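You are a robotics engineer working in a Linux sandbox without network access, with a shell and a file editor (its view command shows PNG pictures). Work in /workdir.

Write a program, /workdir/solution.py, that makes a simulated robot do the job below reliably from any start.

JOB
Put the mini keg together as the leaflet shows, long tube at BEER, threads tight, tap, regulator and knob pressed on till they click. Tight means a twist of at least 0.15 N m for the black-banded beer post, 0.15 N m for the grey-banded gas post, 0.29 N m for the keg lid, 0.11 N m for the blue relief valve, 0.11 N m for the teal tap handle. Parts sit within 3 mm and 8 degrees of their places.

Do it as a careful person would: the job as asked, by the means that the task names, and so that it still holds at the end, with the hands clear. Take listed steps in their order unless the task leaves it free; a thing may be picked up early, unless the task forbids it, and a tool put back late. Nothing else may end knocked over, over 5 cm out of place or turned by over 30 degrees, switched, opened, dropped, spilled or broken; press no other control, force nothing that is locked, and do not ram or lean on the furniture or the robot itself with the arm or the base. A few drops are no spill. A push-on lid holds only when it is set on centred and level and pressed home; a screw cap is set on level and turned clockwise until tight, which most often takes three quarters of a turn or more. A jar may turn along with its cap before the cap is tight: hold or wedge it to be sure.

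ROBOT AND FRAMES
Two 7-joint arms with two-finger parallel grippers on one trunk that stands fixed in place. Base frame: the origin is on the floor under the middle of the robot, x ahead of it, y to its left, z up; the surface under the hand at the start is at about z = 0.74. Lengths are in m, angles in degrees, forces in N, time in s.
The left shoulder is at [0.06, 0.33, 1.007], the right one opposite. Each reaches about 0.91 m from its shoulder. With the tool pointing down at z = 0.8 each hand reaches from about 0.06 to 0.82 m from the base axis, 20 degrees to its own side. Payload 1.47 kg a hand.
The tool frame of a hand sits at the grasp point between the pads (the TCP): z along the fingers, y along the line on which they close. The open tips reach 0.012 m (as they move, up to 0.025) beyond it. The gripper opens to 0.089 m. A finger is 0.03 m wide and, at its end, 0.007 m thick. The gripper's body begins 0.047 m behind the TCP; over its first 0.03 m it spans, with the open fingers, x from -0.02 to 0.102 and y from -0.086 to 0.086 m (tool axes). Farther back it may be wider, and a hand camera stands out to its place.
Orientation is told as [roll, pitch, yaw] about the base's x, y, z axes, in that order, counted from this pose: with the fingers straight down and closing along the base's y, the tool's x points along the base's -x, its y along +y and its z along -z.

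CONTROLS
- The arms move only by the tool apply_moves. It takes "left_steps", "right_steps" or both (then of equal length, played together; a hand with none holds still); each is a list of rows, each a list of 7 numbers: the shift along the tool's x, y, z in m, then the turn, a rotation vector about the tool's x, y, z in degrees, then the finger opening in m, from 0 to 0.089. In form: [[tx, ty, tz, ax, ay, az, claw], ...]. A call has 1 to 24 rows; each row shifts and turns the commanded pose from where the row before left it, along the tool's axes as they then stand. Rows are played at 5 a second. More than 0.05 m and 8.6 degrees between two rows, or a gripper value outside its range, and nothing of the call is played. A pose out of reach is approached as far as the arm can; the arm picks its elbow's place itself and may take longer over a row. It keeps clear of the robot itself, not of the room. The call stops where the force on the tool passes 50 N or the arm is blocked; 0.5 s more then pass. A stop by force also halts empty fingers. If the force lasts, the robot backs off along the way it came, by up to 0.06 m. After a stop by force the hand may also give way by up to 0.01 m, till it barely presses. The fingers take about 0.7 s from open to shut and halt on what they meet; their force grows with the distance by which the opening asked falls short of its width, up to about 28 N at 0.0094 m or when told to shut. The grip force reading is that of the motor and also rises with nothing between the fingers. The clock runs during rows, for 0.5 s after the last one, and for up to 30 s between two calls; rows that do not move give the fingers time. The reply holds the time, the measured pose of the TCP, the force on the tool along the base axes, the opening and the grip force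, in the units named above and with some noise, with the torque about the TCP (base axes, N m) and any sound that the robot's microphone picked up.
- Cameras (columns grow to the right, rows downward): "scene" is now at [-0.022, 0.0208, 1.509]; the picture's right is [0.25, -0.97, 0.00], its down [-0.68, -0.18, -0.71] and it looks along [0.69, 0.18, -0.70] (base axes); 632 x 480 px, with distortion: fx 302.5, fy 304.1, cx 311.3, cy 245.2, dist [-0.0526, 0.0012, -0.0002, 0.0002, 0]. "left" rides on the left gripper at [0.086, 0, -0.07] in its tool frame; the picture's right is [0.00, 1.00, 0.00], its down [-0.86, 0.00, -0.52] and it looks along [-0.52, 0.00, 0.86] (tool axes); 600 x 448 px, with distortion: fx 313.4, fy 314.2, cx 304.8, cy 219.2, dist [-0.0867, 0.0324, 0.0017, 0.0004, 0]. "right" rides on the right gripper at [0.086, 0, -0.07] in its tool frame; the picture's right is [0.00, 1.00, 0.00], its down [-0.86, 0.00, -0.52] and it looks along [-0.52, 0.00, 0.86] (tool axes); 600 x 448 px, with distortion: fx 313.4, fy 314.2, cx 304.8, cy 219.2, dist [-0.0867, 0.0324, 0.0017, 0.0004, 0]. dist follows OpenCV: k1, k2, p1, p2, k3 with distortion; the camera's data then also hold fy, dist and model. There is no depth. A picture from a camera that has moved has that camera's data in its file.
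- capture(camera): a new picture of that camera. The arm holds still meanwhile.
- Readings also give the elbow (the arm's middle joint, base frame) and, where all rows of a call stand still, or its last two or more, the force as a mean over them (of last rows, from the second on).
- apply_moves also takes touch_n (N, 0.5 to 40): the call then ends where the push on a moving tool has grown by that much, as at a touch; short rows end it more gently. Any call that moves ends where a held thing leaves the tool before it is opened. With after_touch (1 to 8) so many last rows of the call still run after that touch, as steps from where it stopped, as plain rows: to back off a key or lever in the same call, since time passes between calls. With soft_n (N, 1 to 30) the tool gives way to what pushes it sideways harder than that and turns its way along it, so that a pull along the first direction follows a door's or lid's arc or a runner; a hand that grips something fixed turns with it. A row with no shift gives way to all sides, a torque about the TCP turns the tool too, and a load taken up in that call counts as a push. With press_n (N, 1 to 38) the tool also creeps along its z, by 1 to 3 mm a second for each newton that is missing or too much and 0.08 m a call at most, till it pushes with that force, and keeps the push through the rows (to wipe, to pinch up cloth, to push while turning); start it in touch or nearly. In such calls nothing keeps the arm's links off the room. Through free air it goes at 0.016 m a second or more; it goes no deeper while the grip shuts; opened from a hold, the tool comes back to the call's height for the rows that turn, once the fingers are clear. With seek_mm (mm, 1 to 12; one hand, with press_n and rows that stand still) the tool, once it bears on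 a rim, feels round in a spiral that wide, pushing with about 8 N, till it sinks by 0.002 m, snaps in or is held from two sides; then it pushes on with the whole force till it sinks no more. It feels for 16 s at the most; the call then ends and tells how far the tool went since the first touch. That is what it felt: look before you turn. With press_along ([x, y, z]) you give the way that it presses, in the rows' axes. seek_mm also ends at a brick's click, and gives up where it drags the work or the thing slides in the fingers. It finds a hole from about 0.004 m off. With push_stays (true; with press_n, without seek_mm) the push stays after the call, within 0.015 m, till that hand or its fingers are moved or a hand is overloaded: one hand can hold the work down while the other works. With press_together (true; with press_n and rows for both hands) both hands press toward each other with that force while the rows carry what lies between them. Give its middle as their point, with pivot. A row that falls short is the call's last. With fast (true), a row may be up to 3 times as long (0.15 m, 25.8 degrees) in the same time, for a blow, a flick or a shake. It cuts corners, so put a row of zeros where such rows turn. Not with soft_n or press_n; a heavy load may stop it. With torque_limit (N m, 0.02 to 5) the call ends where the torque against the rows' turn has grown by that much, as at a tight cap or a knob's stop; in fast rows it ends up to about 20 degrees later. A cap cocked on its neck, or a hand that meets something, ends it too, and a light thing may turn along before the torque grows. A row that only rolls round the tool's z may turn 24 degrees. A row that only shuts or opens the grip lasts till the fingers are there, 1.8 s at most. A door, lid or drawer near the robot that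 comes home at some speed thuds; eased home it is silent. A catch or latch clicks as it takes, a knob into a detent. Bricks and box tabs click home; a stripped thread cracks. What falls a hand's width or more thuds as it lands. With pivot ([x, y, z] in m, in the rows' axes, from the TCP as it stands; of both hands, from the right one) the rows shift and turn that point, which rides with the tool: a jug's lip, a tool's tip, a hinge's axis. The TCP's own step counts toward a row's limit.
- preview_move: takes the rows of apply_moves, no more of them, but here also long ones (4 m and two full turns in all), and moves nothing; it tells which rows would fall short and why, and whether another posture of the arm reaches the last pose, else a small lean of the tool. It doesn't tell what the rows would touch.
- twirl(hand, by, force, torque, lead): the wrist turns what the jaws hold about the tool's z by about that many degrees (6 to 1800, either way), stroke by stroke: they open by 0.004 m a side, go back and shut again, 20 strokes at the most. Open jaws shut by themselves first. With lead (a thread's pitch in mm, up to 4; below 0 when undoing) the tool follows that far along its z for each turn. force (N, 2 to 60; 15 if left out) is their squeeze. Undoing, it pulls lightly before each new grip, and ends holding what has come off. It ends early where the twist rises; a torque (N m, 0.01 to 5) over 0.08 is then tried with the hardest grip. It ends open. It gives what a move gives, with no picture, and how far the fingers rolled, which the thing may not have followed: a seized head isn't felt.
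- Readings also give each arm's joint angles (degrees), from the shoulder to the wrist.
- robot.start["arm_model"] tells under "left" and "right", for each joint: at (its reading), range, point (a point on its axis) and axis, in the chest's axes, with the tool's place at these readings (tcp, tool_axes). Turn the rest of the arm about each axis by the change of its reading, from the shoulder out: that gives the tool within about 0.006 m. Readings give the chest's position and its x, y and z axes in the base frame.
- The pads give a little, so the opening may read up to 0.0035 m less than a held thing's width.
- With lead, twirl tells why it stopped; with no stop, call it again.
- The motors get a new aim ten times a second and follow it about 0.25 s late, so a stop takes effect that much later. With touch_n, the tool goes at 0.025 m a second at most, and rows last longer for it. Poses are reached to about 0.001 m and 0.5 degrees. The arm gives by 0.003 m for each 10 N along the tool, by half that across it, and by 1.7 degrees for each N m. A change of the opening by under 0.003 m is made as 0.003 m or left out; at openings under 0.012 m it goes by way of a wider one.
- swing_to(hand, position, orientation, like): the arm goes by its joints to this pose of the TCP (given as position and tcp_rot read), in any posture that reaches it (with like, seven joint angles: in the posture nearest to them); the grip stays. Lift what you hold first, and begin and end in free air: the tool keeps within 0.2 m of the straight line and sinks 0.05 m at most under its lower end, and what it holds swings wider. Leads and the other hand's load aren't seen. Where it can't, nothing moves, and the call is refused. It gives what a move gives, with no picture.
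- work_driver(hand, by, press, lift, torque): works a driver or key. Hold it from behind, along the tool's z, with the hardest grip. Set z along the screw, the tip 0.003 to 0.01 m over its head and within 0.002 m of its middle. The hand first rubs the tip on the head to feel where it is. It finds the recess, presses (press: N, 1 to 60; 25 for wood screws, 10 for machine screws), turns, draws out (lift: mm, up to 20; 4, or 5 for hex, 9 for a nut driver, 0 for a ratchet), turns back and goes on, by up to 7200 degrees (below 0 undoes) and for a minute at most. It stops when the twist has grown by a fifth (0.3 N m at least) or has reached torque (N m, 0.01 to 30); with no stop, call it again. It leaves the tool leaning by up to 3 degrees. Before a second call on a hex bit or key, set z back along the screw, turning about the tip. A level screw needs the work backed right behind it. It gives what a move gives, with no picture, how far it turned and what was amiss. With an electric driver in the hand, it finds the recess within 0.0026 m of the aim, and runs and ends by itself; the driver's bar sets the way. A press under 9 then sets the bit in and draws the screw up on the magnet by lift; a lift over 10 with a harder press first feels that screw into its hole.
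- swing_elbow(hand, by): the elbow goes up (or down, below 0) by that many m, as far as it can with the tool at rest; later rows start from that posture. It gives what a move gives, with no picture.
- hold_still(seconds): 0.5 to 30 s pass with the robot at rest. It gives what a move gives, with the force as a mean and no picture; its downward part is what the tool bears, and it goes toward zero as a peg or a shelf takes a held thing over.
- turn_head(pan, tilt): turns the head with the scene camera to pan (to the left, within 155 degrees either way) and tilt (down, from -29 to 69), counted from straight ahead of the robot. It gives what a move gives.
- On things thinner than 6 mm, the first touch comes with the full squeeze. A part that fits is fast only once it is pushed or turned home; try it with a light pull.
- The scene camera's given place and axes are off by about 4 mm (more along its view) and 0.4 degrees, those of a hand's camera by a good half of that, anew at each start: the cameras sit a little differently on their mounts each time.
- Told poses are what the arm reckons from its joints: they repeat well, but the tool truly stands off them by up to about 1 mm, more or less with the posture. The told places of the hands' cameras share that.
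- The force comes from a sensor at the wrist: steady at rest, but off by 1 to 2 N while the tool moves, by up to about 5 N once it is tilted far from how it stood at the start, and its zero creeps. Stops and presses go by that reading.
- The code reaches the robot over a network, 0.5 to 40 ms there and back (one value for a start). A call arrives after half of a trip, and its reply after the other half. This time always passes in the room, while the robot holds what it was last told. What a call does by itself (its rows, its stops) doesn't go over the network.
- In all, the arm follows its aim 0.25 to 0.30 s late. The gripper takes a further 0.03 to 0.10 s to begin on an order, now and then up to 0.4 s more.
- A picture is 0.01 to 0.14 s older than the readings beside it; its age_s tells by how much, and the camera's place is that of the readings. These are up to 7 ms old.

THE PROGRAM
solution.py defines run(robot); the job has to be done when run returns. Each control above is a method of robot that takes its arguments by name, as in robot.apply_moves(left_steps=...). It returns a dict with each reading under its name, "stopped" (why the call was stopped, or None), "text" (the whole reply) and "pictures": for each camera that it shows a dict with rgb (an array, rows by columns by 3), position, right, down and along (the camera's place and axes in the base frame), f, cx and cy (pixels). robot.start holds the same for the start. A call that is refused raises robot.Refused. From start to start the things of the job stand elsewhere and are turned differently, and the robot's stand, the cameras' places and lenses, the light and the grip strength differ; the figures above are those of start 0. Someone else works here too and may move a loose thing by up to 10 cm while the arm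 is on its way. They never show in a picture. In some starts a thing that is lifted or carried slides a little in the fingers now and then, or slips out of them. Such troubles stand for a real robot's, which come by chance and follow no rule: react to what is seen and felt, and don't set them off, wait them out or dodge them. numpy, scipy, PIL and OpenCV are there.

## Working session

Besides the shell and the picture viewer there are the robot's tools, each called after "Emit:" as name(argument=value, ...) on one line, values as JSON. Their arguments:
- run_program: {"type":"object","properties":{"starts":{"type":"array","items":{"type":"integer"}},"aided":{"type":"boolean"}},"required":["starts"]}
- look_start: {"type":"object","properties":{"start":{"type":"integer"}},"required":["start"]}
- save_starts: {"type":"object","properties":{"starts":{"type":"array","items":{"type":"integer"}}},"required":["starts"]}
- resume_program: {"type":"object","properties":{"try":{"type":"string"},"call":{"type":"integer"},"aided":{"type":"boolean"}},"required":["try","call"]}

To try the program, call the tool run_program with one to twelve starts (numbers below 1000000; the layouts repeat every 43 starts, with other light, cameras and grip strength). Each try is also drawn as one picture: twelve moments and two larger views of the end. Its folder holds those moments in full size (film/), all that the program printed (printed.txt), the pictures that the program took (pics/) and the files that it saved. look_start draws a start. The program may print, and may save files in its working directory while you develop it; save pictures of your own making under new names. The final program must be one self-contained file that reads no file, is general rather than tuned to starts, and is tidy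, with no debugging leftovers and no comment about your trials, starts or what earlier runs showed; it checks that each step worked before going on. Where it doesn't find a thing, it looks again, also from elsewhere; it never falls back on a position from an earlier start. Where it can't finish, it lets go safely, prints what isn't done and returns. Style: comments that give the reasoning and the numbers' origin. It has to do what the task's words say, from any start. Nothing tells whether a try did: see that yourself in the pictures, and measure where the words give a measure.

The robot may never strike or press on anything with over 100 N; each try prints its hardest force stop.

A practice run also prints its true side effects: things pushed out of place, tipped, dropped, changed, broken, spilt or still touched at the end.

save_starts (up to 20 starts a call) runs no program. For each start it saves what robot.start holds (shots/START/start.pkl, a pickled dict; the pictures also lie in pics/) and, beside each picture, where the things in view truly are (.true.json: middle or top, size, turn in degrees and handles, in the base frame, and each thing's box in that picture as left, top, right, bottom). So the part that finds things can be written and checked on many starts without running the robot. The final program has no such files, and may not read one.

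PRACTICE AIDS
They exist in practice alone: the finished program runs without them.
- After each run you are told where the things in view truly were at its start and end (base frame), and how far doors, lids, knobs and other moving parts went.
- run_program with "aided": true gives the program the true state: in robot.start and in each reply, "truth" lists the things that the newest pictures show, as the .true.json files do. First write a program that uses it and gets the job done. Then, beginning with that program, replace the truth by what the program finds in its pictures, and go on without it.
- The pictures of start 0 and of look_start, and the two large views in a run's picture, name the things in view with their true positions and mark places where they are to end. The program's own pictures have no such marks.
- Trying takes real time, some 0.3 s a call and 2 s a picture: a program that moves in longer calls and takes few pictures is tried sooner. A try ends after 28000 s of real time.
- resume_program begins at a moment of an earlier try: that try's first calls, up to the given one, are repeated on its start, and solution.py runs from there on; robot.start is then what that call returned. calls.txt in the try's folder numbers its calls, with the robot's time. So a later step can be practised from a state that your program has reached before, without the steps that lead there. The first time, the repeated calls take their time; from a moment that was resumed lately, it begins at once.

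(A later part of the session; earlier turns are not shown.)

Emit:
run_program(starts=[0,2,9,11,19,26,27,21], aided=true)

```text
start 0: the program ran to its end; ended at 35 s after 34 calls; force stops 0; side effects: none; picture: runs/015_start0/film.png
truly, at the start (base frame, m): long dip tube middle [0.631, 0.422, 0.82], turned -68.0 degrees; poppet middle [0.684, 0.288, 0.772], turned -68.0 degrees; lid gasket middle [0.481, 0.47, 0.743], turned -91.0 degrees; black-banded beer post middle [0.494, 0.362, 0.76], turned 5.0 degrees; black beer tap middle [0.675, -0.124, 0.772], turned 134.0 degrees; grey-banded gas post middle [0.434, 0.365, 0.76], turned -41.0 degrees; grey gas regulator middle [0.647, -0.247, 0.772], turned 47.0 degrees; keg lid middle [0.564, -0.087, 0.749], turned 41.0 degrees; blue relief valve middle [0.448, 0.083, 0.75], turned -118.0 degrees; teal tap handle middle [0.417, 0.008, 0.767], turned -8.0 degrees; yellow pressure knob middle [0.472, -0.049, 0.747], turned 163.0 degrees; valve rest middle [0.57, -0.17, 0.745], turned -90.0 degrees; mini keg middle [0.6, 0.1, 0.843], turned -90.0 degrees; blue hose plug middle [0.411, 0.699, 0.748], turned 0.0 degrees; blue gas hose middle [0.445, 0.609, 0.744]; worn washer middle [0.46, -0.4, 0.744], turned -90.0 degrees
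truly, at the end (base frame, m): long dip tube middle [0.631, 0.422, 0.82], turned -68.0 degrees; short dip tube middle [0.806, 0.329, 0.759], turned -164.0 degrees; lid gasket middle [0.481, 0.47, 0.743], turned -91.0 degrees; black-banded beer post middle [0.494, 0.362, 0.76], turned 5.0 degrees; black beer tap middle [0.675, -0.124, 0.772], turned 134.0 degrees; grey-banded gas post middle [0.434, 0.365, 0.76], turned -41.0 degrees; grey gas regulator middle [0.647, -0.247, 0.772], turned 47.0 degrees; keg lid middle [0.564, -0.087, 0.749], turned 41.0 degrees; blue relief valve middle [0.448, 0.083, 0.75], turned -118.0 degrees; teal tap handle middle [0.417, 0.008, 0.767], turned -8.0 degrees; yellow pressure knob middle [0.472, -0.049, 0.747], turned 163.0 degrees; knurled bonnet middle [0.46, -0.5, 0.75], turned 90.0 degrees; blue gas hose middle [0.445, 0.609, 0.744]; blue hose plug middle [0.411, 0.699, 0.748], turned 0.0 degrees; worn washer middle [0.46, -0.4, 0.744], turned -90.0 degrees; blue hose plug middle [0.479, 0.699, 0.748], turned 0.0 degrees
4] err [-0.344  -0.3    -0.5078] F [0.0, 0.2, 0.0] T [-0.02, 0.0, 0.0] gap 0.0 18.9  
t12.3 r n=3 [ 0.6368 -0.28    1.0048] 0 20 q [40.7, 7.1, -36.7, 110.7, 3.7, 43.5, 2.5] el [0.1399, -0.3029, 1.2929] err [-0.444  -0.8    -0.7078] F [0.0, 0.2, -0.1] T [-0.02, -0.01, 0.0] gap 0.0 19.4  
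t13.9 r n=3 [ 0.4268 -0.26    1.0048] 0 20 q [38.3, -38.0, -22.2, 147.7, -25.4, 51.1, 31.4] el [-0.0389, -0.434, 1.268] err [-0.144  -0.5    -0.6078] F [0.0, 0.1, -0.2] T [-0.01, -0.01, 0.0] gap 0.0 19.8  
t15.8 r n=4 [ 0.36 -0.55  1.1 ] 0 0 q [33.8, -37.2, -48.6, 113.6, -27.0, 92.9, -9.8] el [-0.0422, -0.4458, 1.261] err [-0.2 -0.2 -0.2] F [0.0, 0.1, -0.1] T [-0.01, 0.0, 0.0] gap 0.0 20.1  
t17.2 l n=1 [0.3091 0.6433 1.1333] 180 0 q [-52.5, -13.8, 0.9, 104.1, 0.2, 89.7, 128.5] el [0.0489, 0.3139, 1.3039] err [ 0.2 -0.7 -0.2] F [-0.4, 0.0, 0.0] T [0.0, -0.06, 0.01] gap 0.0 22.6  
t19.9 l n=8 [0.5961 0.0833 1.042 ] 77 0 q [-2.5, 27.8, 38.9, 73.2, -17.2, 84.8, 111.6] el [0.2339, 0.304, 1.2471] err [-0.4251 -0.5094  0.1   ] F [-0.1, 0.7, 0.2] T [-0.1, -0.02, 0.0] gap 0.0 23.3  
t22.2 l n=6 [0.5451 0.1234 0.9768] -23 20 q [-28.4, -3.6, 51.0, 124.8, 4.4, 37.5, -2.9] el [0.092, 0.301, 1.3009] err [ 0.1932 -0.1804  0.3922] F [0.2, 0.0, 0.2] T [0.0, 0.03, 0.0] gap 0.0 23.2  
t24.5 l n=6 [0.6093 0.1144 1.042 ] -123 0 q [-15.0, 32.4, 54.3, 73.1, -25.8, 86.6, -87.1] el [0.2482, 0.336, 1.238] err [-0.2498 -0.5587  0.    ] F [-0.1, 0.1, 0.0] T [-0.02, -0.01, 0.0] gap 0.0 22.2  
t26.9 l n=7 [0.4268 0.22   1.0048] 0 20 q [-37.1, -49.8, 46.7, 144.2, 39.2, 58.1, -13.0] el [-0.0771, 0.179, 1.2241] err [-0.344   0.1    -0.1078] F [-0.4, 0.1, 0.3] T [-0.01, -0.06, 0.01] gap 0.0 22.7  
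t28.9 l n=3 [0.6368 0.3    1.0048] 0 20 q [-109.9, -16.6, 107.5, 109.8, 21.2, 46.5, -11.1] el [0.1411, 0.2539, 1.2829] err [ 0.156  -0.2     0.4922] F [-0.3, -0.1, 0.3] T [0.0, -0.03, 0.02] gap 0.0 22.7  
t30.6 l n=3 [0.6368 0.48   1.0048] -0 20 q [-137.2, -20.9, 113.1, 104.3, 33.5, 51.7, -37.0] el [0.184, 0.281, 1.273] err [-0.244  -0.5    -0.3078] F [-0.2, 0.1, 0.2] T [-0.01, -0.03, 0.01] gap 0.0 22.9  
t32.6 l n=3 [0.4268 0.46   1.0048] -0 20 q [-152.8, 43.2, 137.1, 143.9, -30.0, 53.0, 2.5] el [-0.0771, 0.4399, 1.2469] err [ 0.256  -0.2    -0.0078] F [-0.1, 0.1, 0.1] T [-0.02, -0.01, 0.01] gap 0.0 22.2  
t34.0 l n=2 [0.36 0.55 1.1 ] 0 0 q [-151.1, 34.3, 133.6, 113.9, -23.9, 91.2, -12.5] el [-0.04, 0.429, 1.2689] err [ 0.1 -0.8  0.4] F [0.1, -0.2, 0.2] T [0.02, 0.01, 0.0] gap 0.0 23.2  
real 57.858139991760254

start 2: the program ran to its end; ended at 33 s after 34 calls; force stops 0; side effects: none; picture: runs/015_start2/film.png
truly, at the start (base frame, m): long dip tube middle [0.696, 0.306, 0.82], turned -101.0 degrees; poppet middle [0.678, 0.212, 0.772], turned -101.0 degrees; short dip tube middle [0.667, 0.102, 0.759], turned -91.0 degrees; poppet middle [0.669, 0.165, 0.772], turned -101.0 degrees; lid gasket middle [0.562, 0.207, 0.743], turned -52.0 degrees; black-banded beer post middle [0.814, 0.259, 0.76], turned 111.0 degrees; black beer tap middle [0.754, -0.206, 0.772], turned 123.0 degrees; grey-banded gas post middle [0.554, 0.106, 0.76], turned 50.0 degrees; grey gas regulator middle [0.711, -0.399, 0.772], turned -54.0 degrees; keg lid middle [0.621, -0.209, 0.749], turned -111.0 degrees; blue relief valve middle [0.48, 0.003, 0.75], turned 71.0 degrees; teal tap handle middle [0.457, -0.095, 0.767], turned -50.0 degrees; yellow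 pressure knob middle [0.527, -0.414, 0.747], turned 106.0 degrees; mini keg middle [0.65, -0.05, 0.843], turned -90.0 degrees; valve rest middle [0.62, -0.32, 0.745], turned -90.0 degrees; tube stand middle [0.683, 0.235, 0.754], turned -101.0 degrees
truly, at the end (base frame, m): long dip tube middle [0.696, 0.306, 0.82], turned -101.0 degrees; poppet middle [0.678, 0.212, 0.772], turned -101.0 degrees; short dip tube middle [0.667, 0.102, 0.759], turned -91.0 degrees; poppet middle [0.669, 0.165, 0.772], turned -101.0 degrees; lid gasket middle [0.562, 0.207, 0.743], turned -52.0 degrees; black-banded beer post middle [0.814, 0.259, 0.76], turned 111.0 degrees; black beer tap middle [0.754, -0.206, 0.772], turned 123.0 degrees; grey-banded gas post middle [0.554, 0.106, 0.76], turned 50.0 degrees; grey gas regulator middle [0.711, -0.399, 0.772], turned -54.0 degrees; keg lid middle [0.621, -0.209, 0.749], turned -111.0 degrees; blue relief valve middle [0.48, 0.003, 0.75], turned 71.0 degrees; teal tap handle middle [0.457, -0.095, 0.767], turned -50.0 degrees; yellow pressure knob middle [0.527, -0.414, 0.747], turned 106.0 degrees; blue hose plug middle [0.461, 0.549, 0.748], turned 0.0 degrees; worn washer middle [0.51, -0.55, 0.744], turned -90.0 degrees; blue hose plug middle [0.529, 0.549, 0.748], turned 0.0 degrees
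44  -0.3     0.1922] F [0.0, 0.2, 0.0] T [-0.04, -0.01, -0.01] gap 0.0 19.7  
t12.4 r n=3 [ 0.6868 -0.43    1.0048] -0 20 q [44.2, 35.6, -71.0, 93.4, 46.8, 59.7, -36.9] el [0.227, -0.2371, 1.2351] err [-0.044   0.2    -0.0078] F [0.1, 0.3, -0.1] T [-0.05, -0.02, -0.01] gap 0.0 19.9  
t14.0 r n=3 [ 0.4768 -0.41    1.0048] 0 20 q [105.3, 41.2, -128.6, 137.1, 47.4, 59.7, -47.1] el [0.0551, -0.1571, 1.2489] err [ 0.156  -0.5     0.0922] F [0.2, 0.3, -0.1] T [-0.04, 0.01, -0.02] gap 0.0 20.1  
t15.5 r n=3 [ 0.36 -0.55  1.1 ] 0 0 q [90.7, 28.5, -140.3, 114.6, 17.8, 88.2, -53.6] el [0.0921, -0.2251, 1.2842] err [-0.1 -0.3 -0.4] F [0.1, 0.0, -0.2] T [-0.01, 0.01, 0.01] gap 0.0 20.0  
t16.8 l n=1 [0.4427 0.1356 1.08  ] -180 0 q [61.9, -11.7, -31.1, 108.9, -6.1, 80.9, -147.7] el [0.0771, 0.3562, 1.303] err [-0.4 -0.2  0.1] F [-0.2, -0.2, -0.4] T [0.02, -0.02, 0.0] gap 0.0 21.7  
t18.4 l n=3 [ 0.6019 -0.0009  1.042 ] -133 0 q [47.6, 39.7, -31.6, 52.7, 19.7, 92.0, -110.1] el [0.23, 0.185, 1.204] err [ 0.302  -0.7592 -0.1   ] F [0.0, 0.1, -0.2] T [-0.03, 0.0, 0.01] gap 0.0 20.7  
t20.5 l n=6 [ 0.5998 -0.0177  0.9768] -33 20 q [76.5, 28.3, -52.9, 96.4, 31.4, 48.3, -19.3] el [0.14, 0.178, 1.2498] err [-0.3388  0.2928  0.6922] F [-0.3, 0.1, -0.3] T [-0.02, -0.03, 0.0] gap 0.0 21.4  
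t22.7 l n=6 [ 0.5854 -0.0265  1.042 ] 67 0 q [61.0, 47.8, -60.0, 51.1, 40.1, 97.7, 85.2] el [0.2129, 0.1469, 1.1839] err [-0.2385 -0.2038 -0.6   ] F [0.0, 0.2, 0.1] T [-0.04, 0.01, -0.01] gap 0.0 20.7  
t24.4 l n=4 [0.4768 0.07   1.0048] 0 20 q [141.1, 25.7, -112.2, 125.1, 18.3, 48.3, 20.3] el [0.0062, 0.2239, 1.2799] err [0.656  0.     0.1922] F [-0.3, -0.1, -0.2] T [0.01, -0.04, 0.0] gap 0.0 21.8  
t26.2 l n=3 [0.6868 0.15   1.0048] -0 20 q [62.3, 32.6, -57.9, 89.2, 28.0, 54.1, 0.8] el [0.1839, 0.19, 1.2391] err [ 0.556   0.1    -0.1078] F [-0.2, 0.0, -0.2] T [-0.02, -0.02, 0.0] gap 0.0 21.3  
t27.7 l n=3 [0.6868 0.33   1.0048] 0 20 q [49.6, 25.7, -59.3, 97.3, 29.9, 51.3, -18.7] el [0.1922, 0.2441, 1.259] err [ 0.056   0.     -0.2078] F [-0.4, -0.2, 0.1] T [0.0, -0.03, 0.0] gap 0.0 21.5  
t29.7 l n=3 [0.4768 0.31   1.0048] -0 20 q [54.0, -36.3, -44.1, 139.8, -36.7, 52.3, 30.6] el [0.005, 0.4672, 1.265] err [ 1.056   0.3    -0.1078] F [0.1, -0.2, -0.2] T [0.01, 0.02, 0.01] gap 0.0 21.0  
t31.5 l n=4 [0.36 0.55 1.1 ] 0 0 q [44.3, -45.5, -51.6, 112.7, -34.2, 97.8, -2.6] el [-0.0449, 0.4889, 1.236] err [0.4 0.7 0. ] F [-0.2, 0.1, 0.1] T [-0.02, -0.03, 0.0] gap 0.0 21.5  
real 44.683923959732056

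start 9: the program crashed; ended at 0 s after 0 calls; force stops 0; side effects: none; picture: runs/015_start9/film.png
truly, at the start (base frame, m): long dip tube middle [0.726, 0.241, 0.82], turned -87.0 degrees; poppet middle [0.731, 0.145, 0.772], turned -87.0 degrees; short dip tube middle [0.696, 0.124, 0.759], turned 158.0 degrees; poppet middle [0.733, 0.097, 0.772], turned -87.0 degrees; lid gasket middle [0.604, 0.139, 0.743], turned 144.0 degrees; black-banded beer post middle [0.53, 0.067, 0.76], turned -15.0 degrees; black beer tap middle [0.686, -0.255, 0.772], turned -85.0 degrees; grey-banded gas post middle [0.515, -0.075, 0.76], turned -161.0 degrees; grey gas regulator middle [0.772, -0.374, 0.772], turned 5.0 degrees; keg lid middle [0.573, -0.285, 0.749], turned 93.0 degrees; blue relief valve middle [0.777, 0.03, 0.75], turned -13.0 degrees; teal tap handle middle [0.507, -0.402, 0.767], turned -61.0 degrees; yellow pressure knob middle [0.564, -0.412, 0.747], turned 88.0 degrees; blue hose plug middle [0.461, 0.499, 0.748], turned 0.0 degrees; blue hose plug middle [0.529, 0.499, 0.748], turned 0.0 degrees; blue gas hose middle [0.495, 0.409, 0.744]
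truly, at the end (base frame, m): long dip tube middle [0.726, 0.241, 0.82], turned -87.0 degrees; poppet middle [0.731, 0.145, 0.772], turned -87.0 degrees; short dip tube middle [0.696, 0.124, 0.759], turned 158.0 degrees; poppet middle [0.733, 0.097, 0.772], turned -87.0 degrees; lid gasket middle [0.604, 0.139, 0.743], turned 144.0 degrees; black-banded beer post middle [0.53, 0.067, 0.76], turned -15.0 degrees; black beer tap middle [0.686, -0.255, 0.772], turned -85.0 degrees; grey-banded gas post middle [0.515, -0.075, 0.76], turned -161.0 degrees; grey gas regulator middle [0.772, -0.374, 0.772], turned 5.0 degrees; keg lid middle [0.573, -0.285, 0.749], turned 93.0 degrees; blue relief valve middle [0.777, 0.03, 0.75], turned -13.0 degrees; teal tap handle middle [0.507, -0.402, 0.767], turned -61.0 degrees; yellow pressure knob middle [0.564, -0.412, 0.747], turned 88.0 degrees; blue hose plug middle [0.461, 0.499, 0.748], turned 0.0 degrees; blue hose plug middle [0.529, 0.499, 0.748], turned 0.0 degrees; blue gas hose middle [0.495, 0.409, 0.744]
Traceback (most recent call last):
  File "solution.py", line 118, in run
    k=np.array([t for t in robot.start['truth'] if t['name']=='mini keg'][0]['centre']); k[2]=0.912
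               ~~~~~~~~~~~~~~~~~~~~~~~~~~~~~~~~~~~~~~~~~~~~~~~~~~~~~~~~~~^^^
IndexError: list index out of range

start 11: the program ran to its end; ended at 34 s after 34 calls; force stops 0; side effects: none; picture: runs/015_start11/film.png
truly, at the start (base frame, m): long dip tube middle [0.734, 0.426, 0.82], turned -92.0 degrees; poppet middle [0.73, 0.33, 0.772], turned -92.0 degrees; short dip tube middle [0.691, 0.23, 0.759], turned -124.0 degrees; poppet middle [0.728, 0.282, 0.772], turned -92.0 degrees; lid gasket middle [0.473, 0.409, 0.743], turned -120.0 degrees; black-banded beer post middle [0.582, 0.335, 0.76], turned -144.0 degrees; black beer tap middle [0.722, -0.08, 0.772], turned 71.0 degrees; grey-banded gas post middle [0.548, 0.254, 0.76], turned -123.0 degrees; grey gas regulator middle [0.791, -0.17, 0.772], turned 1.0 degrees; keg lid middle [0.872, -0.211, 0.749], turned -14.0 degrees; blue relief valve middle [0.446, 0.046, 0.75], turned 141.0 degrees; teal tap handle middle [0.472, -0.132, 0.767], turned -146.0 degrees; yellow pressure knob middle [0.473, -0.255, 0.747], turned 136.0 degrees; mini keg middle [0.65, 0.1, 0.843], turned -90.0 degrees
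truly, at the end (base frame, m): long dip tube middle [0.734, 0.426, 0.82], turned -92.0 degrees; short dip tube middle [0.691, 0.23, 0.759], turned -124.0 degrees; lid gasket middle [0.473, 0.409, 0.743], turned -120.0 degrees; black-banded beer post middle [0.582, 0.335, 0.76], turned -144.0 degrees; black beer tap middle [0.722, -0.08, 0.772], turned 71.0 degrees; grey-banded gas post middle [0.548, 0.254, 0.76], turned -123.0 degrees; grey gas regulator middle [0.791, -0.17, 0.772], turned 1.0 degrees; keg lid middle [0.872, -0.211, 0.749], turned -14.0 degrees; blue relief valve middle [0.446, 0.046, 0.75], turned 141.0 degrees; teal tap handle middle [0.472, -0.132, 0.767], turned -146.0 degrees; yellow pressure knob middle [0.473, -0.255, 0.747], turned 136.0 degrees; knurled bonnet middle [0.51, -0.5, 0.75], turned 90.0 degrees; blue gas hose middle [0.495, 0.609, 0.744]; blue hose plug middle [0.461, 0.698, 0.748], turned 0.0 degrees; worn washer middle [0.51, -0.4, 0.744], turned -90.0 degrees; blue hose plug middle [0.529, 0.698, 0.748], turned 0.0 degrees
759, 1.2279] err [0.056  0.2    0.1922] F [0.2, -0.2, -0.7] T [0.01, -0.01, 0.01] gap 0.0 20.9  
t12.2 r n=3 [ 0.6868 -0.28    1.0048] 0 20 q [54.6, 26.1, -59.4, 97.1, 28.2, 50.7, -12.7] el [0.185, -0.2319, 1.2579] err [-0.044  -0.2     0.2922] F [0.0, -0.6, -0.4] T [0.08, -0.02, 0.02] gap 0.0 20.4  
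t14.3 r n=3 [ 0.4768 -0.26    1.0048] 0 20 q [62.2, -34.9, -44.2, 138.7, -38.6, 53.5, 39.3] el [0.029, -0.4679, 1.2691] err [ 0.056  -0.1     0.4922] F [0.1, 0.0, -0.6] T [0.0, -0.02, 0.0] gap 0.0 20.8  
t16.3 r n=5 [ 0.36 -0.55  1.1 ] 0 0 q [48.7, -49.6, -52.0, 112.2, -37.5, 100.6, 0.7] el [-0.0419, -0.509, 1.2209] err [ 0.2 -0.4  0.3] F [-0.3, 0.2, 0.0] T [-0.03, -0.03, 0.01] gap 0.0 20.8  
t17.6 l n=1 [0.4273 0.1774 1.08  ] -180 0 q [39.4, -16.2, -14.5, 114.5, -3.8, 81.3, -154.1] el [0.043, 0.3608, 1.3031] err [ 0.3  0.3 -0.1] F [0.2, 0.1, -0.1] T [-0.02, 0.04, 0.0] gap 0.0 21.7  
t19.4 l n=4 [0.6589 0.1146 1.042 ] -121 0 q [29.1, 37.6, -17.7, 53.0, 10.8, 90.5, -106.2] el [0.2589, 0.238, 1.2081] err [-0.001   0.3589  0.4   ] F [-0.2, 0.4, 0.0] T [-0.06, -0.02, 0.0] gap 0.0 22.0  
t21.6 l n=6 [0.5944 0.1217 0.9768] -21 20 q [52.8, 7.6, -32.7, 114.4, 6.8, 39.6, -4.9] el [0.1322, 0.2808, 1.292] err [-0.0097  0.1292 -0.2078] F [0.2, 0.4, 0.7] T [-0.02, 0.09, -0.02] gap 0.0 22.0  
t23.8 l n=6 [0.6466 0.0832 1.042 ] 79 0 q [42.4, 42.0, -39.9, 51.5, 25.5, 93.6, 90.8] el [0.25, 0.203, 1.1978] err [ 0.0567 -0.3975 -0.7   ] F [0.0, 0.1, 0.2] T [-0.02, 0.0, 0.0] gap 0.0 22.2  
t25.8 l n=5 [0.4768 0.22   1.0048] 0 20 q [64.7, -30.2, -41.7, 137.1, -35.8, 52.3, 42.5] el [0.0431, 0.448, 1.28] err [-0.144  -0.4    -0.2078] F [0.5, 0.7, 0.7] T [-0.08, 0.13, -0.03] gap 0.0 21.5  
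t27.7 l n=3 [0.6868 0.3    1.0048] 0 20 q [50.6, 24.4, -56.5, 97.5, 26.4, 50.2, -13.6] el [0.1872, 0.244, 1.262] err [-0.244   0.5    -0.3078] F [0.4, 0.7, 0.5] T [-0.08, 0.1, -0.03] gap 0.0 22.3  
t29.3 l n=3 [0.6868 0.48   1.0048] -0 20 q [27.2, 27.9, -52.8, 91.4, 34.8, 55.3, -34.8] el [0.2261, 0.292, 1.2511] err [-0.144   0.3    -0.4078] F [0.3, 0.7, 0.5] T [-0.08, 0.08, -0.03] gap 0.0 22.3  
t31.1 l n=3 [0.4768 0.46   1.0048] -0 20 q [30.4, -30.4, -45.1, 137.2, -22.2, 47.0, -1.6] el [-0.0218, 0.4211, 1.279] err [-0.244  -0.2    -0.3078] F [0.2, 0.5, 0.7] T [-0.05, 0.09, -0.02] gap 0.0 21.9  
t32.7 l n=3 [0.36 0.55 1.1 ] 0 0 q [25.1, -32.6, -44.5, 114.4, -22.0, 89.9, -14.7] el [-0.039, 0.417, 1.274] err [-0.4  0.3 -0.5] F [0.2, 0.3, 0.1] T [-0.04, 0.04, 0.0] gap 0.0 21.5  
real 55.94286346435547

start 19: the program ran to its end; ended at 33 s after 34 calls; force stops 0; side effects: none; picture: runs/015_start19/film.png
truly, at the start (base frame, m): long dip tube middle [0.636, 0.22, 0.82], turned -83.0 degrees; poppet middle [0.647, 0.125, 0.772], turned -83.0 degrees; short dip tube middle [0.702, 0.055, 0.745], turned -131.0 degrees; poppet middle [0.653, 0.077, 0.772], turned -83.0 degrees; lid gasket middle [0.417, 0.093, 0.743], turned -12.0 degrees; black-banded beer post middle [0.463, 0.165, 0.76], turned -126.0 degrees; black beer tap middle [0.724, -0.273, 0.772], turned -18.0 degrees; grey-banded gas post middle [0.408, -0.105, 0.76], turned -90.0 degrees; grey gas regulator middle [0.582, -0.35, 0.772], turned 17.0 degrees; keg lid middle [0.52, -0.27, 0.749], turned 71.0 degrees; blue relief valve middle [0.418, -0.196, 0.75], turned -14.0 degrees; teal tap handle middle [0.694, -0.405, 0.767], turned -71.0 degrees; yellow pressure knob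 middle [0.394, -0.262, 0.747], turned 172.0 degrees; mini keg middle [0.55, -0.1, 0.843], turned -90.0 degrees; tube stand middle [0.645, 0.148, 0.754], turned -83.0 degrees
truly, at the end (base frame, m): long dip tube middle [0.636, 0.22, 0.82], turned -83.0 degrees; lid gasket middle [0.417, 0.093, 0.743], turned -12.0 degrees; black-banded beer post middle [0.463, 0.165, 0.76], turned -126.0 degrees; black beer tap middle [0.724, -0.273, 0.772], turned -18.0 degrees; grey-banded gas post middle [0.408, -0.105, 0.76], turned -90.0 degrees; grey gas regulator middle [0.582, -0.35, 0.772], turned 17.0 degrees; keg lid middle [0.52, -0.27, 0.749], turned 71.0 degrees; blue relief valve middle [0.418, -0.196, 0.75], turned -14.0 degrees; teal tap handle middle [0.694, -0.405, 0.767], turned -71.0 degrees; yellow pressure knob middle [0.394, -0.262, 0.747], turned 172.0 degrees; blue hose plug middle [0.361, 0.498, 0.748], turned 0.0 degrees; worn washer middle [0.41, -0.6, 0.744], turned -90.0 degrees; blue hose plug middle [0.429, 0.498, 0.748], turned 0.0 degrees; red hose plug middle [0.476, 0.498, 0.748], turned 0.0 degrees; new washer middle [0.51, -0.6, 0.756], turned -90.0 degrees; knurled bonnet middle [0.41, -0.7, 0.75], turned 90.0 degrees
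0.456  -0.4    -0.2078] F [-0.3, -0.8, 0.2] T [0.11, -0.05, 0.03] gap 0.0 22.9  
t12.6 r n=3 [ 0.5868 -0.48    1.0048] -0 20 q [77.1, -15.6, -89.7, 116.3, -14.7, 44.9, -6.7] el [0.0939, -0.4179, 1.2891] err [ 0.056  -0.4    -0.3078] F [-0.6, -0.7, 0.3] T [0.09, -0.07, 0.04] gap 0.0 22.6  
t14.3 r n=3 [ 0.3768 -0.46    1.0048] 0 20 q [23.2, -55.9, -40.4, 149.9, -34.6, 60.3, 4.4] el [-0.129, -0.4482, 1.2041] err [ 0.456  -0.2    -0.1078] F [-0.4, -0.5, 0.0] T [0.07, -0.06, 0.02] gap 0.0 23.4  
t15.7 r n=2 [ 0.36 -0.55  1.1 ] 0 0 q [31.7, -36.1, -47.5, 113.8, -25.9, 92.1, -10.8] el [-0.042, -0.439, 1.265] err [0.  0.2 0.5] F [0.3, -0.3, 0.0] T [0.02, 0.03, -0.01] gap 0.0 23.0  
t17.0 l n=1 [0.3732 0.1193 1.0993] -180 0 q [52.5, -19.9, -14.9, 114.4, -5.1, 85.0, -141.1] el [0.039, 0.3799, 1.2999] err [-0.1 -0.1 -0.1] F [0.0, 0.1, -0.3] T [-0.02, 0.0, 0.0] gap 0.0 22.2  
t18.8 l n=4 [ 0.548  -0.0765  1.042 ] -141 0 q [47.2, 37.4, -14.0, 52.7, 8.4, 90.8, -105.1] el [0.2181, 0.178, 1.209] err [ 0.0009 -0.2208  0.4   ] F [0.0, 0.1, -0.1] T [-0.01, 0.0, 0.0] gap 0.0 23.2  
t21.0 l n=6 [ 0.5052 -0.0606  0.9768] -41 20 q [68.0, 10.9, -28.3, 110.3, 8.7, 40.2, -6.0] el [0.1209, 0.2459, 1.2862] err [-0.0543 -0.7544  0.1922] F [0.0, -0.1, -0.4] T [0.0, -0.02, 0.0] gap 0.0 22.4  
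t23.1 l n=6 [ 0.5264 -0.1011  1.042 ] 59 0 q [62.0, 40.9, -38.2, 52.6, 23.9, 92.8, 91.1] el [0.1929, 0.1481, 1.201] err [-0.3186 -0.329   0.3   ] F [-0.1, 0.2, -0.2] T [-0.03, -0.02, -0.01] gap 0.0 22.7  
t24.9 l n=4 [0.3768 0.02   1.0048] 0 20 q [93.9, -20.3, -38.4, 130.2, -34.4, 58.5, 72.4] el [0.0971, 0.3909, 1.296] err [ 0.256  -0.4     0.3922] F [0.1, -0.1, -0.3] T [0.02, -0.01, 0.0] gap 0.0 22.9  
t26.5 l n=3 [0.5868 0.1    1.0048] -0 20 q [83.5, 12.1, -61.2, 109.4, 3.5, 46.5, 22.5] el [0.1162, 0.2501, 1.2881] err [0.056  0.2    0.5922] F [0.0, -0.2, 0.0] T [0.03, -0.01, 0.0] gap 0.0 22.9  
t28.1 l n=3 [0.5868 0.28   1.0048] -0 20 q [79.0, -10.3, -70.0, 120.7, -17.8, 44.1, 18.3] el [0.1021, 0.3741, 1.2981] err [-0.244   0.2    -0.0078] F [0.0, 0.1, -0.3] T [0.0, -0.02, -0.01] gap 0.0 23.2  
t29.7 l n=3 [0.3768 0.26   1.0048] -0 20 q [52.6, -54.1, -28.9, 152.9, -37.6, 63.7, 44.2] el [-0.0481, 0.513, 1.216] err [-0.144   0.4    -0.7078] F [0.1, 0.0, -0.3] T [0.0, 0.0, -0.02] gap 0.0 22.9  
t31.5 l n=4 [0.36 0.55 1.1 ] 0 0 q [50.7, -51.0, -52.2, 111.8, -38.7, 102.1, 2.4] el [-0.0388, 0.517, 1.2172] err [0.3 0.  0. ] F [-0.1, 0.0, -0.4] T [0.0, -0.01, -0.01] gap 0.0 22.7  
real 54.9143807888031

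start 26: the program ran to its end; ended at 32 s after 34 calls; force stops 0; side effects: none; picture: runs/015_start26/film.png
truly, at the start (base frame, m): long dip tube middle [0.651, 0.32, 0.82], turned -89.0 degrees; poppet middle [0.653, 0.224, 0.772], turned -89.0 degrees; short dip tube middle [0.733, 0.294, 0.759], turned 166.0 degrees; poppet middle [0.654, 0.176, 0.772], turned -89.0 degrees; lid gasket middle [0.54, 0.238, 0.743], turned 159.0 degrees; black-banded beer post middle [0.528, -0.157, 0.76], turned -54.0 degrees; black beer tap middle [0.773, -0.154, 0.772], turned 78.0 degrees; grey-banded gas post middle [0.508, 0.094, 0.76], turned 35.0 degrees; grey gas regulator middle [0.691, -0.173, 0.772], turned 141.0 degrees; keg lid middle [0.791, -0.363, 0.749], turned 4.0 degrees; blue relief valve middle [0.68, -0.301, 0.75], turned 96.0 degrees; teal tap handle middle [0.58, -0.196, 0.767], turned -159.0 degrees; yellow pressure knob middle [0.505, -0.378, 0.747], turned 83.0 degrees; valve rest middle [0.62, -0.27, 0.745], turned -90.0 degrees; mini keg middle [0.65, 0.0, 0.843], turned -90.0 degrees; worn washer middle [0.51, -0.5, 0.744], turned -90.0 degrees
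truly, at the end (base frame, m): long dip tube middle [0.651, 0.32, 0.82], turned -89.0 degrees; poppet middle [0.653, 0.224, 0.772], turned -89.0 degrees; short dip tube middle [0.733, 0.294, 0.759], turned 166.0 degrees; poppet middle [0.654, 0.176, 0.772], turned -89.0 degrees; lid gasket middle [0.54, 0.238, 0.743], turned 159.0 degrees; black-banded beer post middle [0.528, -0.157, 0.76], turned -54.0 degrees; black beer tap middle [0.773, -0.154, 0.772], turned 78.0 degrees; grey-banded gas post middle [0.508, 0.094, 0.76], turned 35.0 degrees; grey gas regulator middle [0.691, -0.173, 0.772], turned 141.0 degrees; keg lid middle [0.791, -0.363, 0.749], turned 4.0 degrees; blue relief valve middle [0.68, -0.301, 0.75], turned 96.0 degrees; teal tap handle middle [0.58, -0.196, 0.767], turned -159.0 degrees; yellow pressure knob middle [0.505, -0.378, 0.747], turned 83.0 degrees; blue hose plug middle [0.461, 0.599, 0.748], turned 0.0 degrees; blue gas hose middle [0.495, 0.509, 0.744]; knurled bonnet middle [0.51, -0.6, 0.75], turned 90.0 degrees
] err [ 0.156  -0.9     0.4922] F [-0.1, 0.6, 0.2] T [-0.09, -0.01, -0.03] gap 0.0 18.8  
t12.5 r n=3 [ 0.6868 -0.38    1.0048] -0 20 q [50.9, 34.4, -71.7, 95.5, 44.3, 57.8, -31.2] el [0.2118, -0.2231, 1.239] err [-0.444  -0.6    -0.1078] F [-0.1, 0.3, 0.3] T [-0.05, -0.01, -0.02] gap 0.0 18.7  
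t14.1 r n=3 [ 0.4768 -0.36    1.0048] -0 20 q [114.0, 43.0, -129.4, 138.6, 46.1, 58.8, -39.2] el [0.0253, -0.153, 1.2439] err [0.256  0.     0.2922] F [0.0, 0.6, 0.1] T [-0.08, 0.0, -0.03] gap 0.0 18.6  
t15.9 r n=4 [ 0.36 -0.55  1.1 ] 0 0 q [97.3, 26.2, -144.4, 114.7, 14.6, 87.2, -50.9] el [0.079, -0.2359, 1.289] err [ 0.2 -0.7 -0.2] F [0.2, 0.1, 0.0] T [-0.02, 0.03, 0.0] gap 0.0 18.4  
t16.6 l n=1 [0.3823 0.0854 1.08  ] -180 0 q [42.0, -14.6, -4.2, 113.6, -1.1, 80.8, -141.8] el [0.0459, 0.3481, 1.3038] err [-0.1  0.2 -0.1] F [0.4, -0.1, -0.1] T [0.0, 0.04, 0.0] gap 0.0 3.5  
t18.4 l n=4 [0.6254 0.0319 1.042 ] -129 0 q [32.3, 38.2, -8.9, 50.9, 5.7, 91.1, -103.7] el [0.2519, 0.218, 1.205] err [0.3507 0.0726 0.5   ] F [-0.1, 0.2, 0.2] T [-0.05, -0.02, -0.01] gap 0.0 14.4  
t20.6 l n=6 [0.5979 0.0291 0.9768] -29 20 q [51.6, 15.4, -24.5, 104.4, 10.0, 41.7, -6.6] el [0.154, 0.2473, 1.2769] err [-0.0269 -0.2256 -0.3078] F [-0.3, 0.9, -0.5] T [-0.15, -0.07, -0.03] gap 0.0 14.1  
t22.8 l n=6 [0.6099 0.0042 1.042 ] 71 0 q [48.4, 41.4, -36.1, 51.2, 23.1, 92.9, 91.7] el [0.2329, 0.1819, 1.1991] err [-0.5452  0.0921 -0.6   ] F [0.0, 0.0, 0.3] T [-0.01, 0.0, 0.0] gap 0.0 14.1  
t24.5 l n=4 [0.4768 0.12   1.0048] 0 20 q [72.2, -17.8, -38.3, 130.1, -28.7, 50.3, 49.6] el [0.0753, 0.3879, 1.299] err [-0.044   0.      0.3922] F [0.2, 0.6, -0.6] T [-0.09, 0.0, -0.03] gap 0.0 14.3  
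t26.1 l n=3 [0.6868 0.2    1.0048] 0 20 q [52.1, 24.6, -47.3, 93.8, 18.8, 50.2, 1.1] el [0.185, 0.2321, 1.2591] err [ 0.156   0.4    -0.3078] F [-0.2, 0.2, -0.9] T [-0.04, -0.09, -0.01] gap 0.0 14.6  
t27.6 l n=3 [0.6868 0.38   1.0048] 0 20 q [36.2, 21.9, -48.4, 97.0, 24.8, 50.1, -20.2] el [0.198, 0.2779, 1.266] err [ 0.256   0.     -1.0078] F [0.1, 0.6, -0.2] T [-0.1, 0.01, -0.04] gap 0.0 14.5  
t29.2 l n=3 [0.4768 0.36   1.0048] 0 20 q [38.3, -32.8, -38.4, 140.7, -27.2, 48.2, 16.3] el [-0.017, 0.4329, 1.2749] err [ 0.356   0.2    -0.1078] F [0.0, 0.5, -0.6] T [-0.08, -0.03, -0.02] gap 0.0 14.3  
t31.0 l n=4 [0.36 0.55 1.1 ] 0 0 q [32.3, -36.6, -47.9, 113.9, -26.1, 92.3, -10.5] el [-0.0427, 0.4411, 1.2629] err [-0.5 -0.3 -0.2] F [-0.1, 0.0, 0.0] T [0.0, -0.01, 0.0] gap 0.0 14.2  
real 56.904128313064575

start 27: the program ran to its end; ended at 31 s after 34 calls; force stops 0; side effects: none; picture: runs/015_start27/film.png
truly, at the start (base frame, m): long dip tube middle [0.582, 0.31, 0.82], turned -88.0 degrees; poppet middle [0.585, 0.214, 0.772], turned -88.0 degrees; short dip tube middle [0.719, 0.205, 0.759], turned -73.0 degrees; poppet middle [0.586, 0.166, 0.772], turned -88.0 degrees; lid gasket middle [0.469, 0.26, 0.743], turned 32.0 degrees; black-banded beer post middle [0.385, 0.122, 0.76], turned 69.0 degrees; black beer tap middle [0.711, -0.184, 0.772], turned 108.0 degrees; grey-banded gas post middle [0.648, 0.423, 0.76], turned -173.0 degrees; grey gas regulator middle [0.778, -0.274, 0.772], turned -174.0 degrees; keg lid middle [0.554, -0.159, 0.749], turned -8.0 degrees; blue relief valve middle [0.49, -0.196, 0.75], turned 119.0 degrees; yellow pressure knob middle [0.476, -0.334, 0.747], turned -157.0 degrees; mini keg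 middle [0.55, 0.0, 0.843], turned -90.0 degrees; tube stand middle [0.584, 0.238, 0.754], turned -88.0 degrees; valve rest middle [0.52, -0.27, 0.745], turned -90.0 degrees
truly, at the end (base frame, m): long dip tube middle [0.582, 0.31, 0.82], turned -88.0 degrees; poppet middle [0.585, 0.214, 0.772], turned -88.0 degrees; short dip tube middle [0.719, 0.205, 0.759], turned -73.0 degrees; poppet middle [0.586, 0.166, 0.772], turned -88.0 degrees; lid gasket middle [0.469, 0.26, 0.743], turned 32.0 degrees; black-banded beer post middle [0.385, 0.122, 0.76], turned 69.0 degrees; black beer tap middle [0.711, -0.184, 0.772], turned 108.0 degrees; grey-banded gas post middle [0.648, 0.423, 0.76], turned -173.0 degrees; grey gas regulator middle [0.778, -0.274, 0.772], turned -174.0 degrees; keg lid middle [0.554, -0.159, 0.749], turned -8.0 degrees; blue relief valve middle [0.49, -0.196, 0.75], turned 119.0 degrees; yellow pressure knob middle [0.476, -0.334, 0.747], turned -157.0 degrees; blue hose plug middle [0.361, 0.599, 0.748], turned 0.0 degrees; knurled bonnet middle [0.41, -0.6, 0.75], turned 90.0 degrees; blue gas hose middle [0.395, 0.509, 0.744]; blue hose plug middle [0.429, 0.599, 0.748], turned 0.0 degrees
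.144  -0.3    -0.3078] F [-0.1, -0.2, 0.3] T [0.03, 0.0, 0.01] gap 0.0 22.9  
t12.1 r n=3 [ 0.5868 -0.38    1.0048] -0 20 q [78.9, -21.7, -78.3, 120.2, -28.7, 46.6, 14.6] el [0.0911, -0.4371, 1.2827] err [ 0.356  -0.6    -0.8078] F [0.3, 0.1, 0.3] T [-0.02, 0.06, -0.03] gap 0.0 22.8  
t13.6 r n=3 [ 0.3768 -0.36    1.0048] -0 20 q [39.4, -61.3, -35.2, 153.6, -39.5, 65.6, 26.9] el [-0.1039, -0.504, 1.185] err [ 0.156  -0.6    -0.5078] F [0.1, -0.1, 0.4] T [0.0, 0.04, -0.01] gap 0.0 23.1  
t15.2 r n=3 [ 0.36 -0.55  1.1 ] 0 0 q [45.1, -46.1, -51.6, 112.6, -34.7, 98.4, -2.1] el [-0.0438, -0.4929, 1.2342] err [ 0.1  0.1 -0.2] F [0.0, 0.1, 0.1] T [-0.01, 0.0, 0.0] gap 0.0 22.7  
t15.9 l n=1 [0.4376 0.1519 1.08  ] -180 0 q [82.3, -19.3, -48.0, 110.6, -14.2, 82.7, -142.1] el [0.09, 0.3979, 1.295] err [0.  0.6 0.3] F [0.0, -0.1, -0.6] T [0.02, 0.05, -0.01] gap 0.0016 3.4  
t17.4 l n=3 [0.5619 0.0123 1.042 ] -134 0 q [66.6, 33.2, -52.2, 71.0, 25.4, 87.4, -115.8] el [0.1731, 0.1739, 1.2351] err [ 0.4062 -0.434  -0.2   ] F [0.0, 0.0, -0.1] T [0.01, 0.01, 0.0] gap 0.0 22.9  
t19.6 l n=6 [0.5005 0.0333 0.9768] -34 20 q [123.6, 24.4, -96.2, 122.1, 36.9, 44.9, -25.9] el [0.0389, 0.2049, 1.2759] err [-0.0117  0.6711  0.4922] F [0.2, 0.4, 0.0] T [-0.05, 0.01, -0.03] gap 0.0 22.5  
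t21.7 l n=6 [ 0.543  -0.0157  1.042 ] 66 0 q [79.6, 48.7, -81.4, 69.4, 48.5, 97.2, 76.6] el [0.152, 0.1181, 1.1942] err [-0.142   0.0581  0.    ] F [0.3, 0.2, -0.2] T [-0.02, 0.05, -0.01] gap 0.0 23.3  
t23.5 l n=4 [0.3768 0.12   1.0048] -0 20 q [155.4, 54.1, -128.7, 142.4, 38.3, 61.1, 4.5] el [-0.121, 0.2021, 1.205] err [ 0.156  -0.     -0.2078] F [0.4, 0.0, -0.3] T [0.0, 0.04, -0.01] gap 0.0 22.8  
t25.1 l n=3 [0.5868 0.2    1.0048] 0 20 q [104.5, 16.1, -94.2, 117.5, 16.9, 44.7, 2.9] el [0.091, 0.2421, 1.2899] err [ 0.656  -0.2    -0.1078] F [0.4, -0.1, -0.1] T [0.01, 0.04, 0.0] gap 0.0 23.3  
t26.6 l n=3 [0.5868 0.38   1.0048] 0 20 q [103.3, 9.5, -112.0, 121.0, 16.8, 43.6, -17.8] el [0.101, 0.2912, 1.299] err [-0.044   0.1    -0.2078] F [0.4, 0.1, -0.1] T [0.0, 0.05, -0.02] gap 0.0 22.8  
t28.1 l n=3 [0.3768 0.36   1.0048] 0 20 q [133.9, 57.3, -149.7, 153.9, 37.6, 63.9, -36.9] el [-0.075, 0.152, 1.204] err [ 0.856  -0.2    -0.6078] F [0.1, 0.1, -0.3] T [-0.01, 0.0, -0.02] gap 0.0 22.5  
t29.7 l n=3 [0.36 0.55 1.1 ] 0 0 q [110.3, 22.9, -153.8, 115.1, 10.1, 85.7, -45.9] el [0.0571, 0.2559, 1.2949] err [ 1.   0.6 -0.8] F [0.1, 0.2, -0.1] T [-0.01, 0.03, -0.01] gap 0.0 22.6  
real 44.91842579841614

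start 21: the program ran to its end; ended at 32 s after 34 calls; force stops 0; side effects: none; picture: runs/015_start21/film.png
truly, at the start (base frame, m): long dip tube middle [0.577, 0.458, 0.82], turned -81.0 degrees; poppet middle [0.591, 0.363, 0.772], turned -81.0 degrees; short dip tube middle [0.524, 0.248, 0.759], turned -36.0 degrees; poppet middle [0.598, 0.315, 0.772], turned -81.0 degrees; lid gasket middle [0.464, 0.35, 0.743], turned -2.0 degrees; black-banded beer post middle [0.646, 0.235, 0.76], turned 158.0 degrees; black beer tap middle [0.59, -0.07, 0.772], turned -36.0 degrees; grey gas regulator middle [0.613, -0.228, 0.772], turned -156.0 degrees; keg lid middle [0.427, -0.078, 0.749], turned 91.0 degrees; blue relief valve middle [0.507, -0.066, 0.75], turned 149.0 degrees; teal tap handle middle [0.359, 0.079, 0.767], turned -80.0 degrees; yellow pressure knob middle [0.427, -0.22, 0.747], turned -2.0 degrees; valve rest middle [0.52, -0.17, 0.745], turned -90.0 degrees; mini keg middle [0.55, 0.1, 0.843], turned -90.0 degrees; leaflet middle [0.863, 0.103, 0.973], turned -90.0 degrees; new washer middle [0.51, -0.4, 0.756], turned -90.0 degrees
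truly, at the end (base frame, m): long dip tube middle [0.577, 0.458, 0.82], turned -81.0 degrees; poppet middle [0.591, 0.363, 0.772], turned -81.0 degrees; short dip tube middle [0.524, 0.248, 0.759], turned -36.0 degrees; poppet middle [0.598, 0.315, 0.772], turned -81.0 degrees; lid gasket middle [0.464, 0.35, 0.743], turned -2.0 degrees; black-banded beer post middle [0.646, 0.235, 0.76], turned 158.0 degrees; black beer tap middle [0.59, -0.07, 0.772], turned -36.0 degrees; grey gas regulator middle [0.613, -0.228, 0.772], turned -156.0 degrees; keg lid middle [0.427, -0.078, 0.749], turned 91.0 degrees; blue relief valve middle [0.507, -0.066, 0.75], turned 149.0 degrees; teal tap handle middle [0.359, 0.079, 0.767], turned -80.0 degrees; yellow pressure knob middle [0.427, -0.22, 0.747], turned -2.0 degrees; knurled bonnet middle [0.41, -0.5, 0.75], turned 90.0 degrees; blue gas hose middle [0.395, 0.609, 0.744]; blue hose plug middle [0.361, 0.699, 0.748], turned 0.0 degrees; blue hose plug middle [0.429, 0.699, 0.748], turned 0.0 degrees
7    -0.2078] F [-0.2, 0.0, -0.6] T [-0.02, -0.07, -0.02] gap 0.0 22.7  
t12.2 r n=3 [ 0.5868 -0.28    1.0048] 0 20 q [22.9, -3.6, -16.6, 121.3, -4.6, 42.3, 9.0] el [0.0949, -0.3308, 1.3032] err [-0.144  -0.3     0.0922] F [-0.3, 0.3, -0.4] T [-0.07, -0.07, -0.02] gap 0.0 22.6  
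t13.8 r n=3 [ 0.3768 -0.26    1.0048] 0 20 q [24.3, -47.4, -7.5, 155.0, -14.6, 53.8, 25.0] el [-0.102, -0.4109, 1.244] err [ 0.056  -0.4    -0.4078] F [-0.5, 0.0, -0.3] T [-0.03, -0.09, -0.01] gap 0.0 23.0  
t15.6 r n=4 [ 0.36 -0.55  1.1 ] 0 0 q [21.9, -30.7, -42.8, 114.4, -20.3, 89.2, -16.5] el [-0.035, -0.406, 1.2789] err [ 0.6 -0.4 -0.4] F [0.0, 0.1, -0.1] T [-0.02, 0.0, -0.01] gap 0.0 22.7  
t16.3 l n=1 [0.384  0.2588 1.1308] -180 0 q [76.5, -40.9, -39.6, 113.8, -25.1, 98.9, -139.6] el [0.0549, 0.495, 1.255] err [0.  0.1 0. ] F [-0.4, -0.4, 0.1] T [0.05, -0.05, 0.0] gap 0.0 17.0  
t18.1 l n=4 [0.5599 0.114  1.042 ] -125 0 q [71.4, 22.3, -59.9, 87.5, 19.4, 81.4, -114.8] el [0.1459, 0.216, 1.268] err [ 0.3366 -0.1109  0.2   ] F [-0.1, -0.7, 0.2] T [0.11, -0.01, 0.0] gap 0.0 22.1  
t20.4 l n=6 [0.496  0.1254 0.9768] -25 20 q [75.0, -16.2, -47.7, 133.2, -19.7, 39.2, 14.5] el [0.0851, 0.3859, 1.298] err [-0.6891 -0.4521  0.0922] F [-0.3, -0.2, -0.1] T [0.05, -0.07, 0.03] gap 0.0 22.3  
t22.6 l n=6 [0.5455 0.0835 1.042 ] 75 0 q [66.5, 18.1, -47.9, 87.9, 13.8, 80.0, 92.5] el [0.145, 0.2309, 1.275] err [-0.1235 -0.1606  0.5   ] F [-0.5, 0.2, 0.2] T [-0.02, -0.08, 0.0] gap 0.0 22.7  
t24.4 l n=4 [0.3768 0.22   1.0048] 0 20 q [69.2, -54.3, -34.5, 150.1, -45.0, 68.3, 57.3] el [0.0118, 0.539, 1.2129] err [ 0.256  -0.1    -0.5078] F [-0.7, -0.2, -0.2] T [0.03, -0.12, 0.01] gap 0.0 22.9  
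t25.9 l n=3 [0.5868 0.3    1.0048] 0 20 q [93.5, -32.1, -78.2, 118.8, -45.0, 54.5, 34.3] el [0.1199, 0.4729, 1.2611] err [0.556  0.5    0.1922] F [-0.4, -0.2, -0.2] T [0.04, -0.08, 0.02] gap 0.0 23.1  
t27.7 l n=3 [0.5868 0.48   1.0048] 0 20 q [81.7, -42.4, -82.4, 113.4, -48.4, 58.2, 15.3] el [0.084, 0.5282, 1.228] err [ 0.456   0.2    -0.2078] F [0.0, -0.2, 0.0] T [0.04, -0.01, 0.01] gap 0.0 22.4  
t29.2 l n=3 [0.3768 0.46   1.0048] 0 20 q [37.3, -67.6, -47.0, 148.3, -47.9, 70.9, 15.6] el [-0.121, 0.5159, 1.152] err [-0.044  -0.1    -0.0078] F [0.0, 0.2, 0.0] T [-0.03, -0.02, -0.01] gap 0.0 22.7  
t30.6 l n=2 [0.36 0.55 1.1 ] 0 0 q [47.6, -48.0, -52.0, 112.2, -36.4, 99.9, -0.1] el [-0.0422, 0.5029, 1.2269] err [ 0.8 -0.5  0.2] F [-0.5, -0.5, -0.1] T [0.06, -0.08, 0.0] gap 0.0 22.5  
real 43.55509352684021
```

```bash
cd /workdir; ls -d runs/*; for d in runs/01[5-9]* runs/02*; do ls -l --time-style=full-iso $d/start.pkl $d/printed.txt | awk '{print $7,$9}'; tail -1 $d/printed.txt; done; cut -c1-230 runs/018*/printed.txt
```

```text
runs/003_start0
runs/004_start0
runs/005_start0
runs/006_start6
runs/007_start6
runs/008_start14
runs/009_start14
runs/010_start14
runs/011_start14
runs/012_start14
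runs/013_start14
runs/014_start14
runs/015_start0
runs/015_start11
runs/015_start19
runs/015_start2
runs/015_start21
runs/015_start26
runs/015_start27
runs/015_start9
05:32:45.111314771 runs/015_start0/printed.txt
05:31:47.253973499 runs/015_start0/start.pkl
real 57.858139991760254
05:32:43.118096509 runs/015_start11/printed.txt
05:31:47.177720835 runs/015_start11/start.pkl
real 55.94286346435547
05:32:42.130119648 runs/015_start19/printed.txt
05:31:47.217720836 runs/015_start19/start.pkl
real 54.9143807888031
05:33:27.346857043 runs/015_start2/printed.txt
05:32:42.664024286 runs/015_start2/start.pkl
real 44.683923959732056
05:33:27.153675435 runs/015_start21/printed.txt
05:32:43.599369611 runs/015_start21/start.pkl
real 43.55509352684021
05:32:42.476022348 runs/015_start26/printed.txt
05:31:45.572815469 runs/015_start26/start.pkl
real 56.904128313064575
05:33:24.914983158 runs/015_start27/printed.txt
05:32:39.997386315 runs/015_start27/start.pkl
real 44.91842579841614
05:32:36.349722632 runs/015_start9/printed.txt
IndexError: list index out of rangels: cannot access 'runs/015_start9/start.pkl': No such file or directory
ls: cannot access 'runs/02*/start.pkl': No such file or directory
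ls: cannot access 'runs/02*/printed.txt': No such file or directory
tail: cannot open 'runs/02*/printed.txt' for reading: No such file or directory
cut: 'runs/018*/printed.txt': No such file or directory
```

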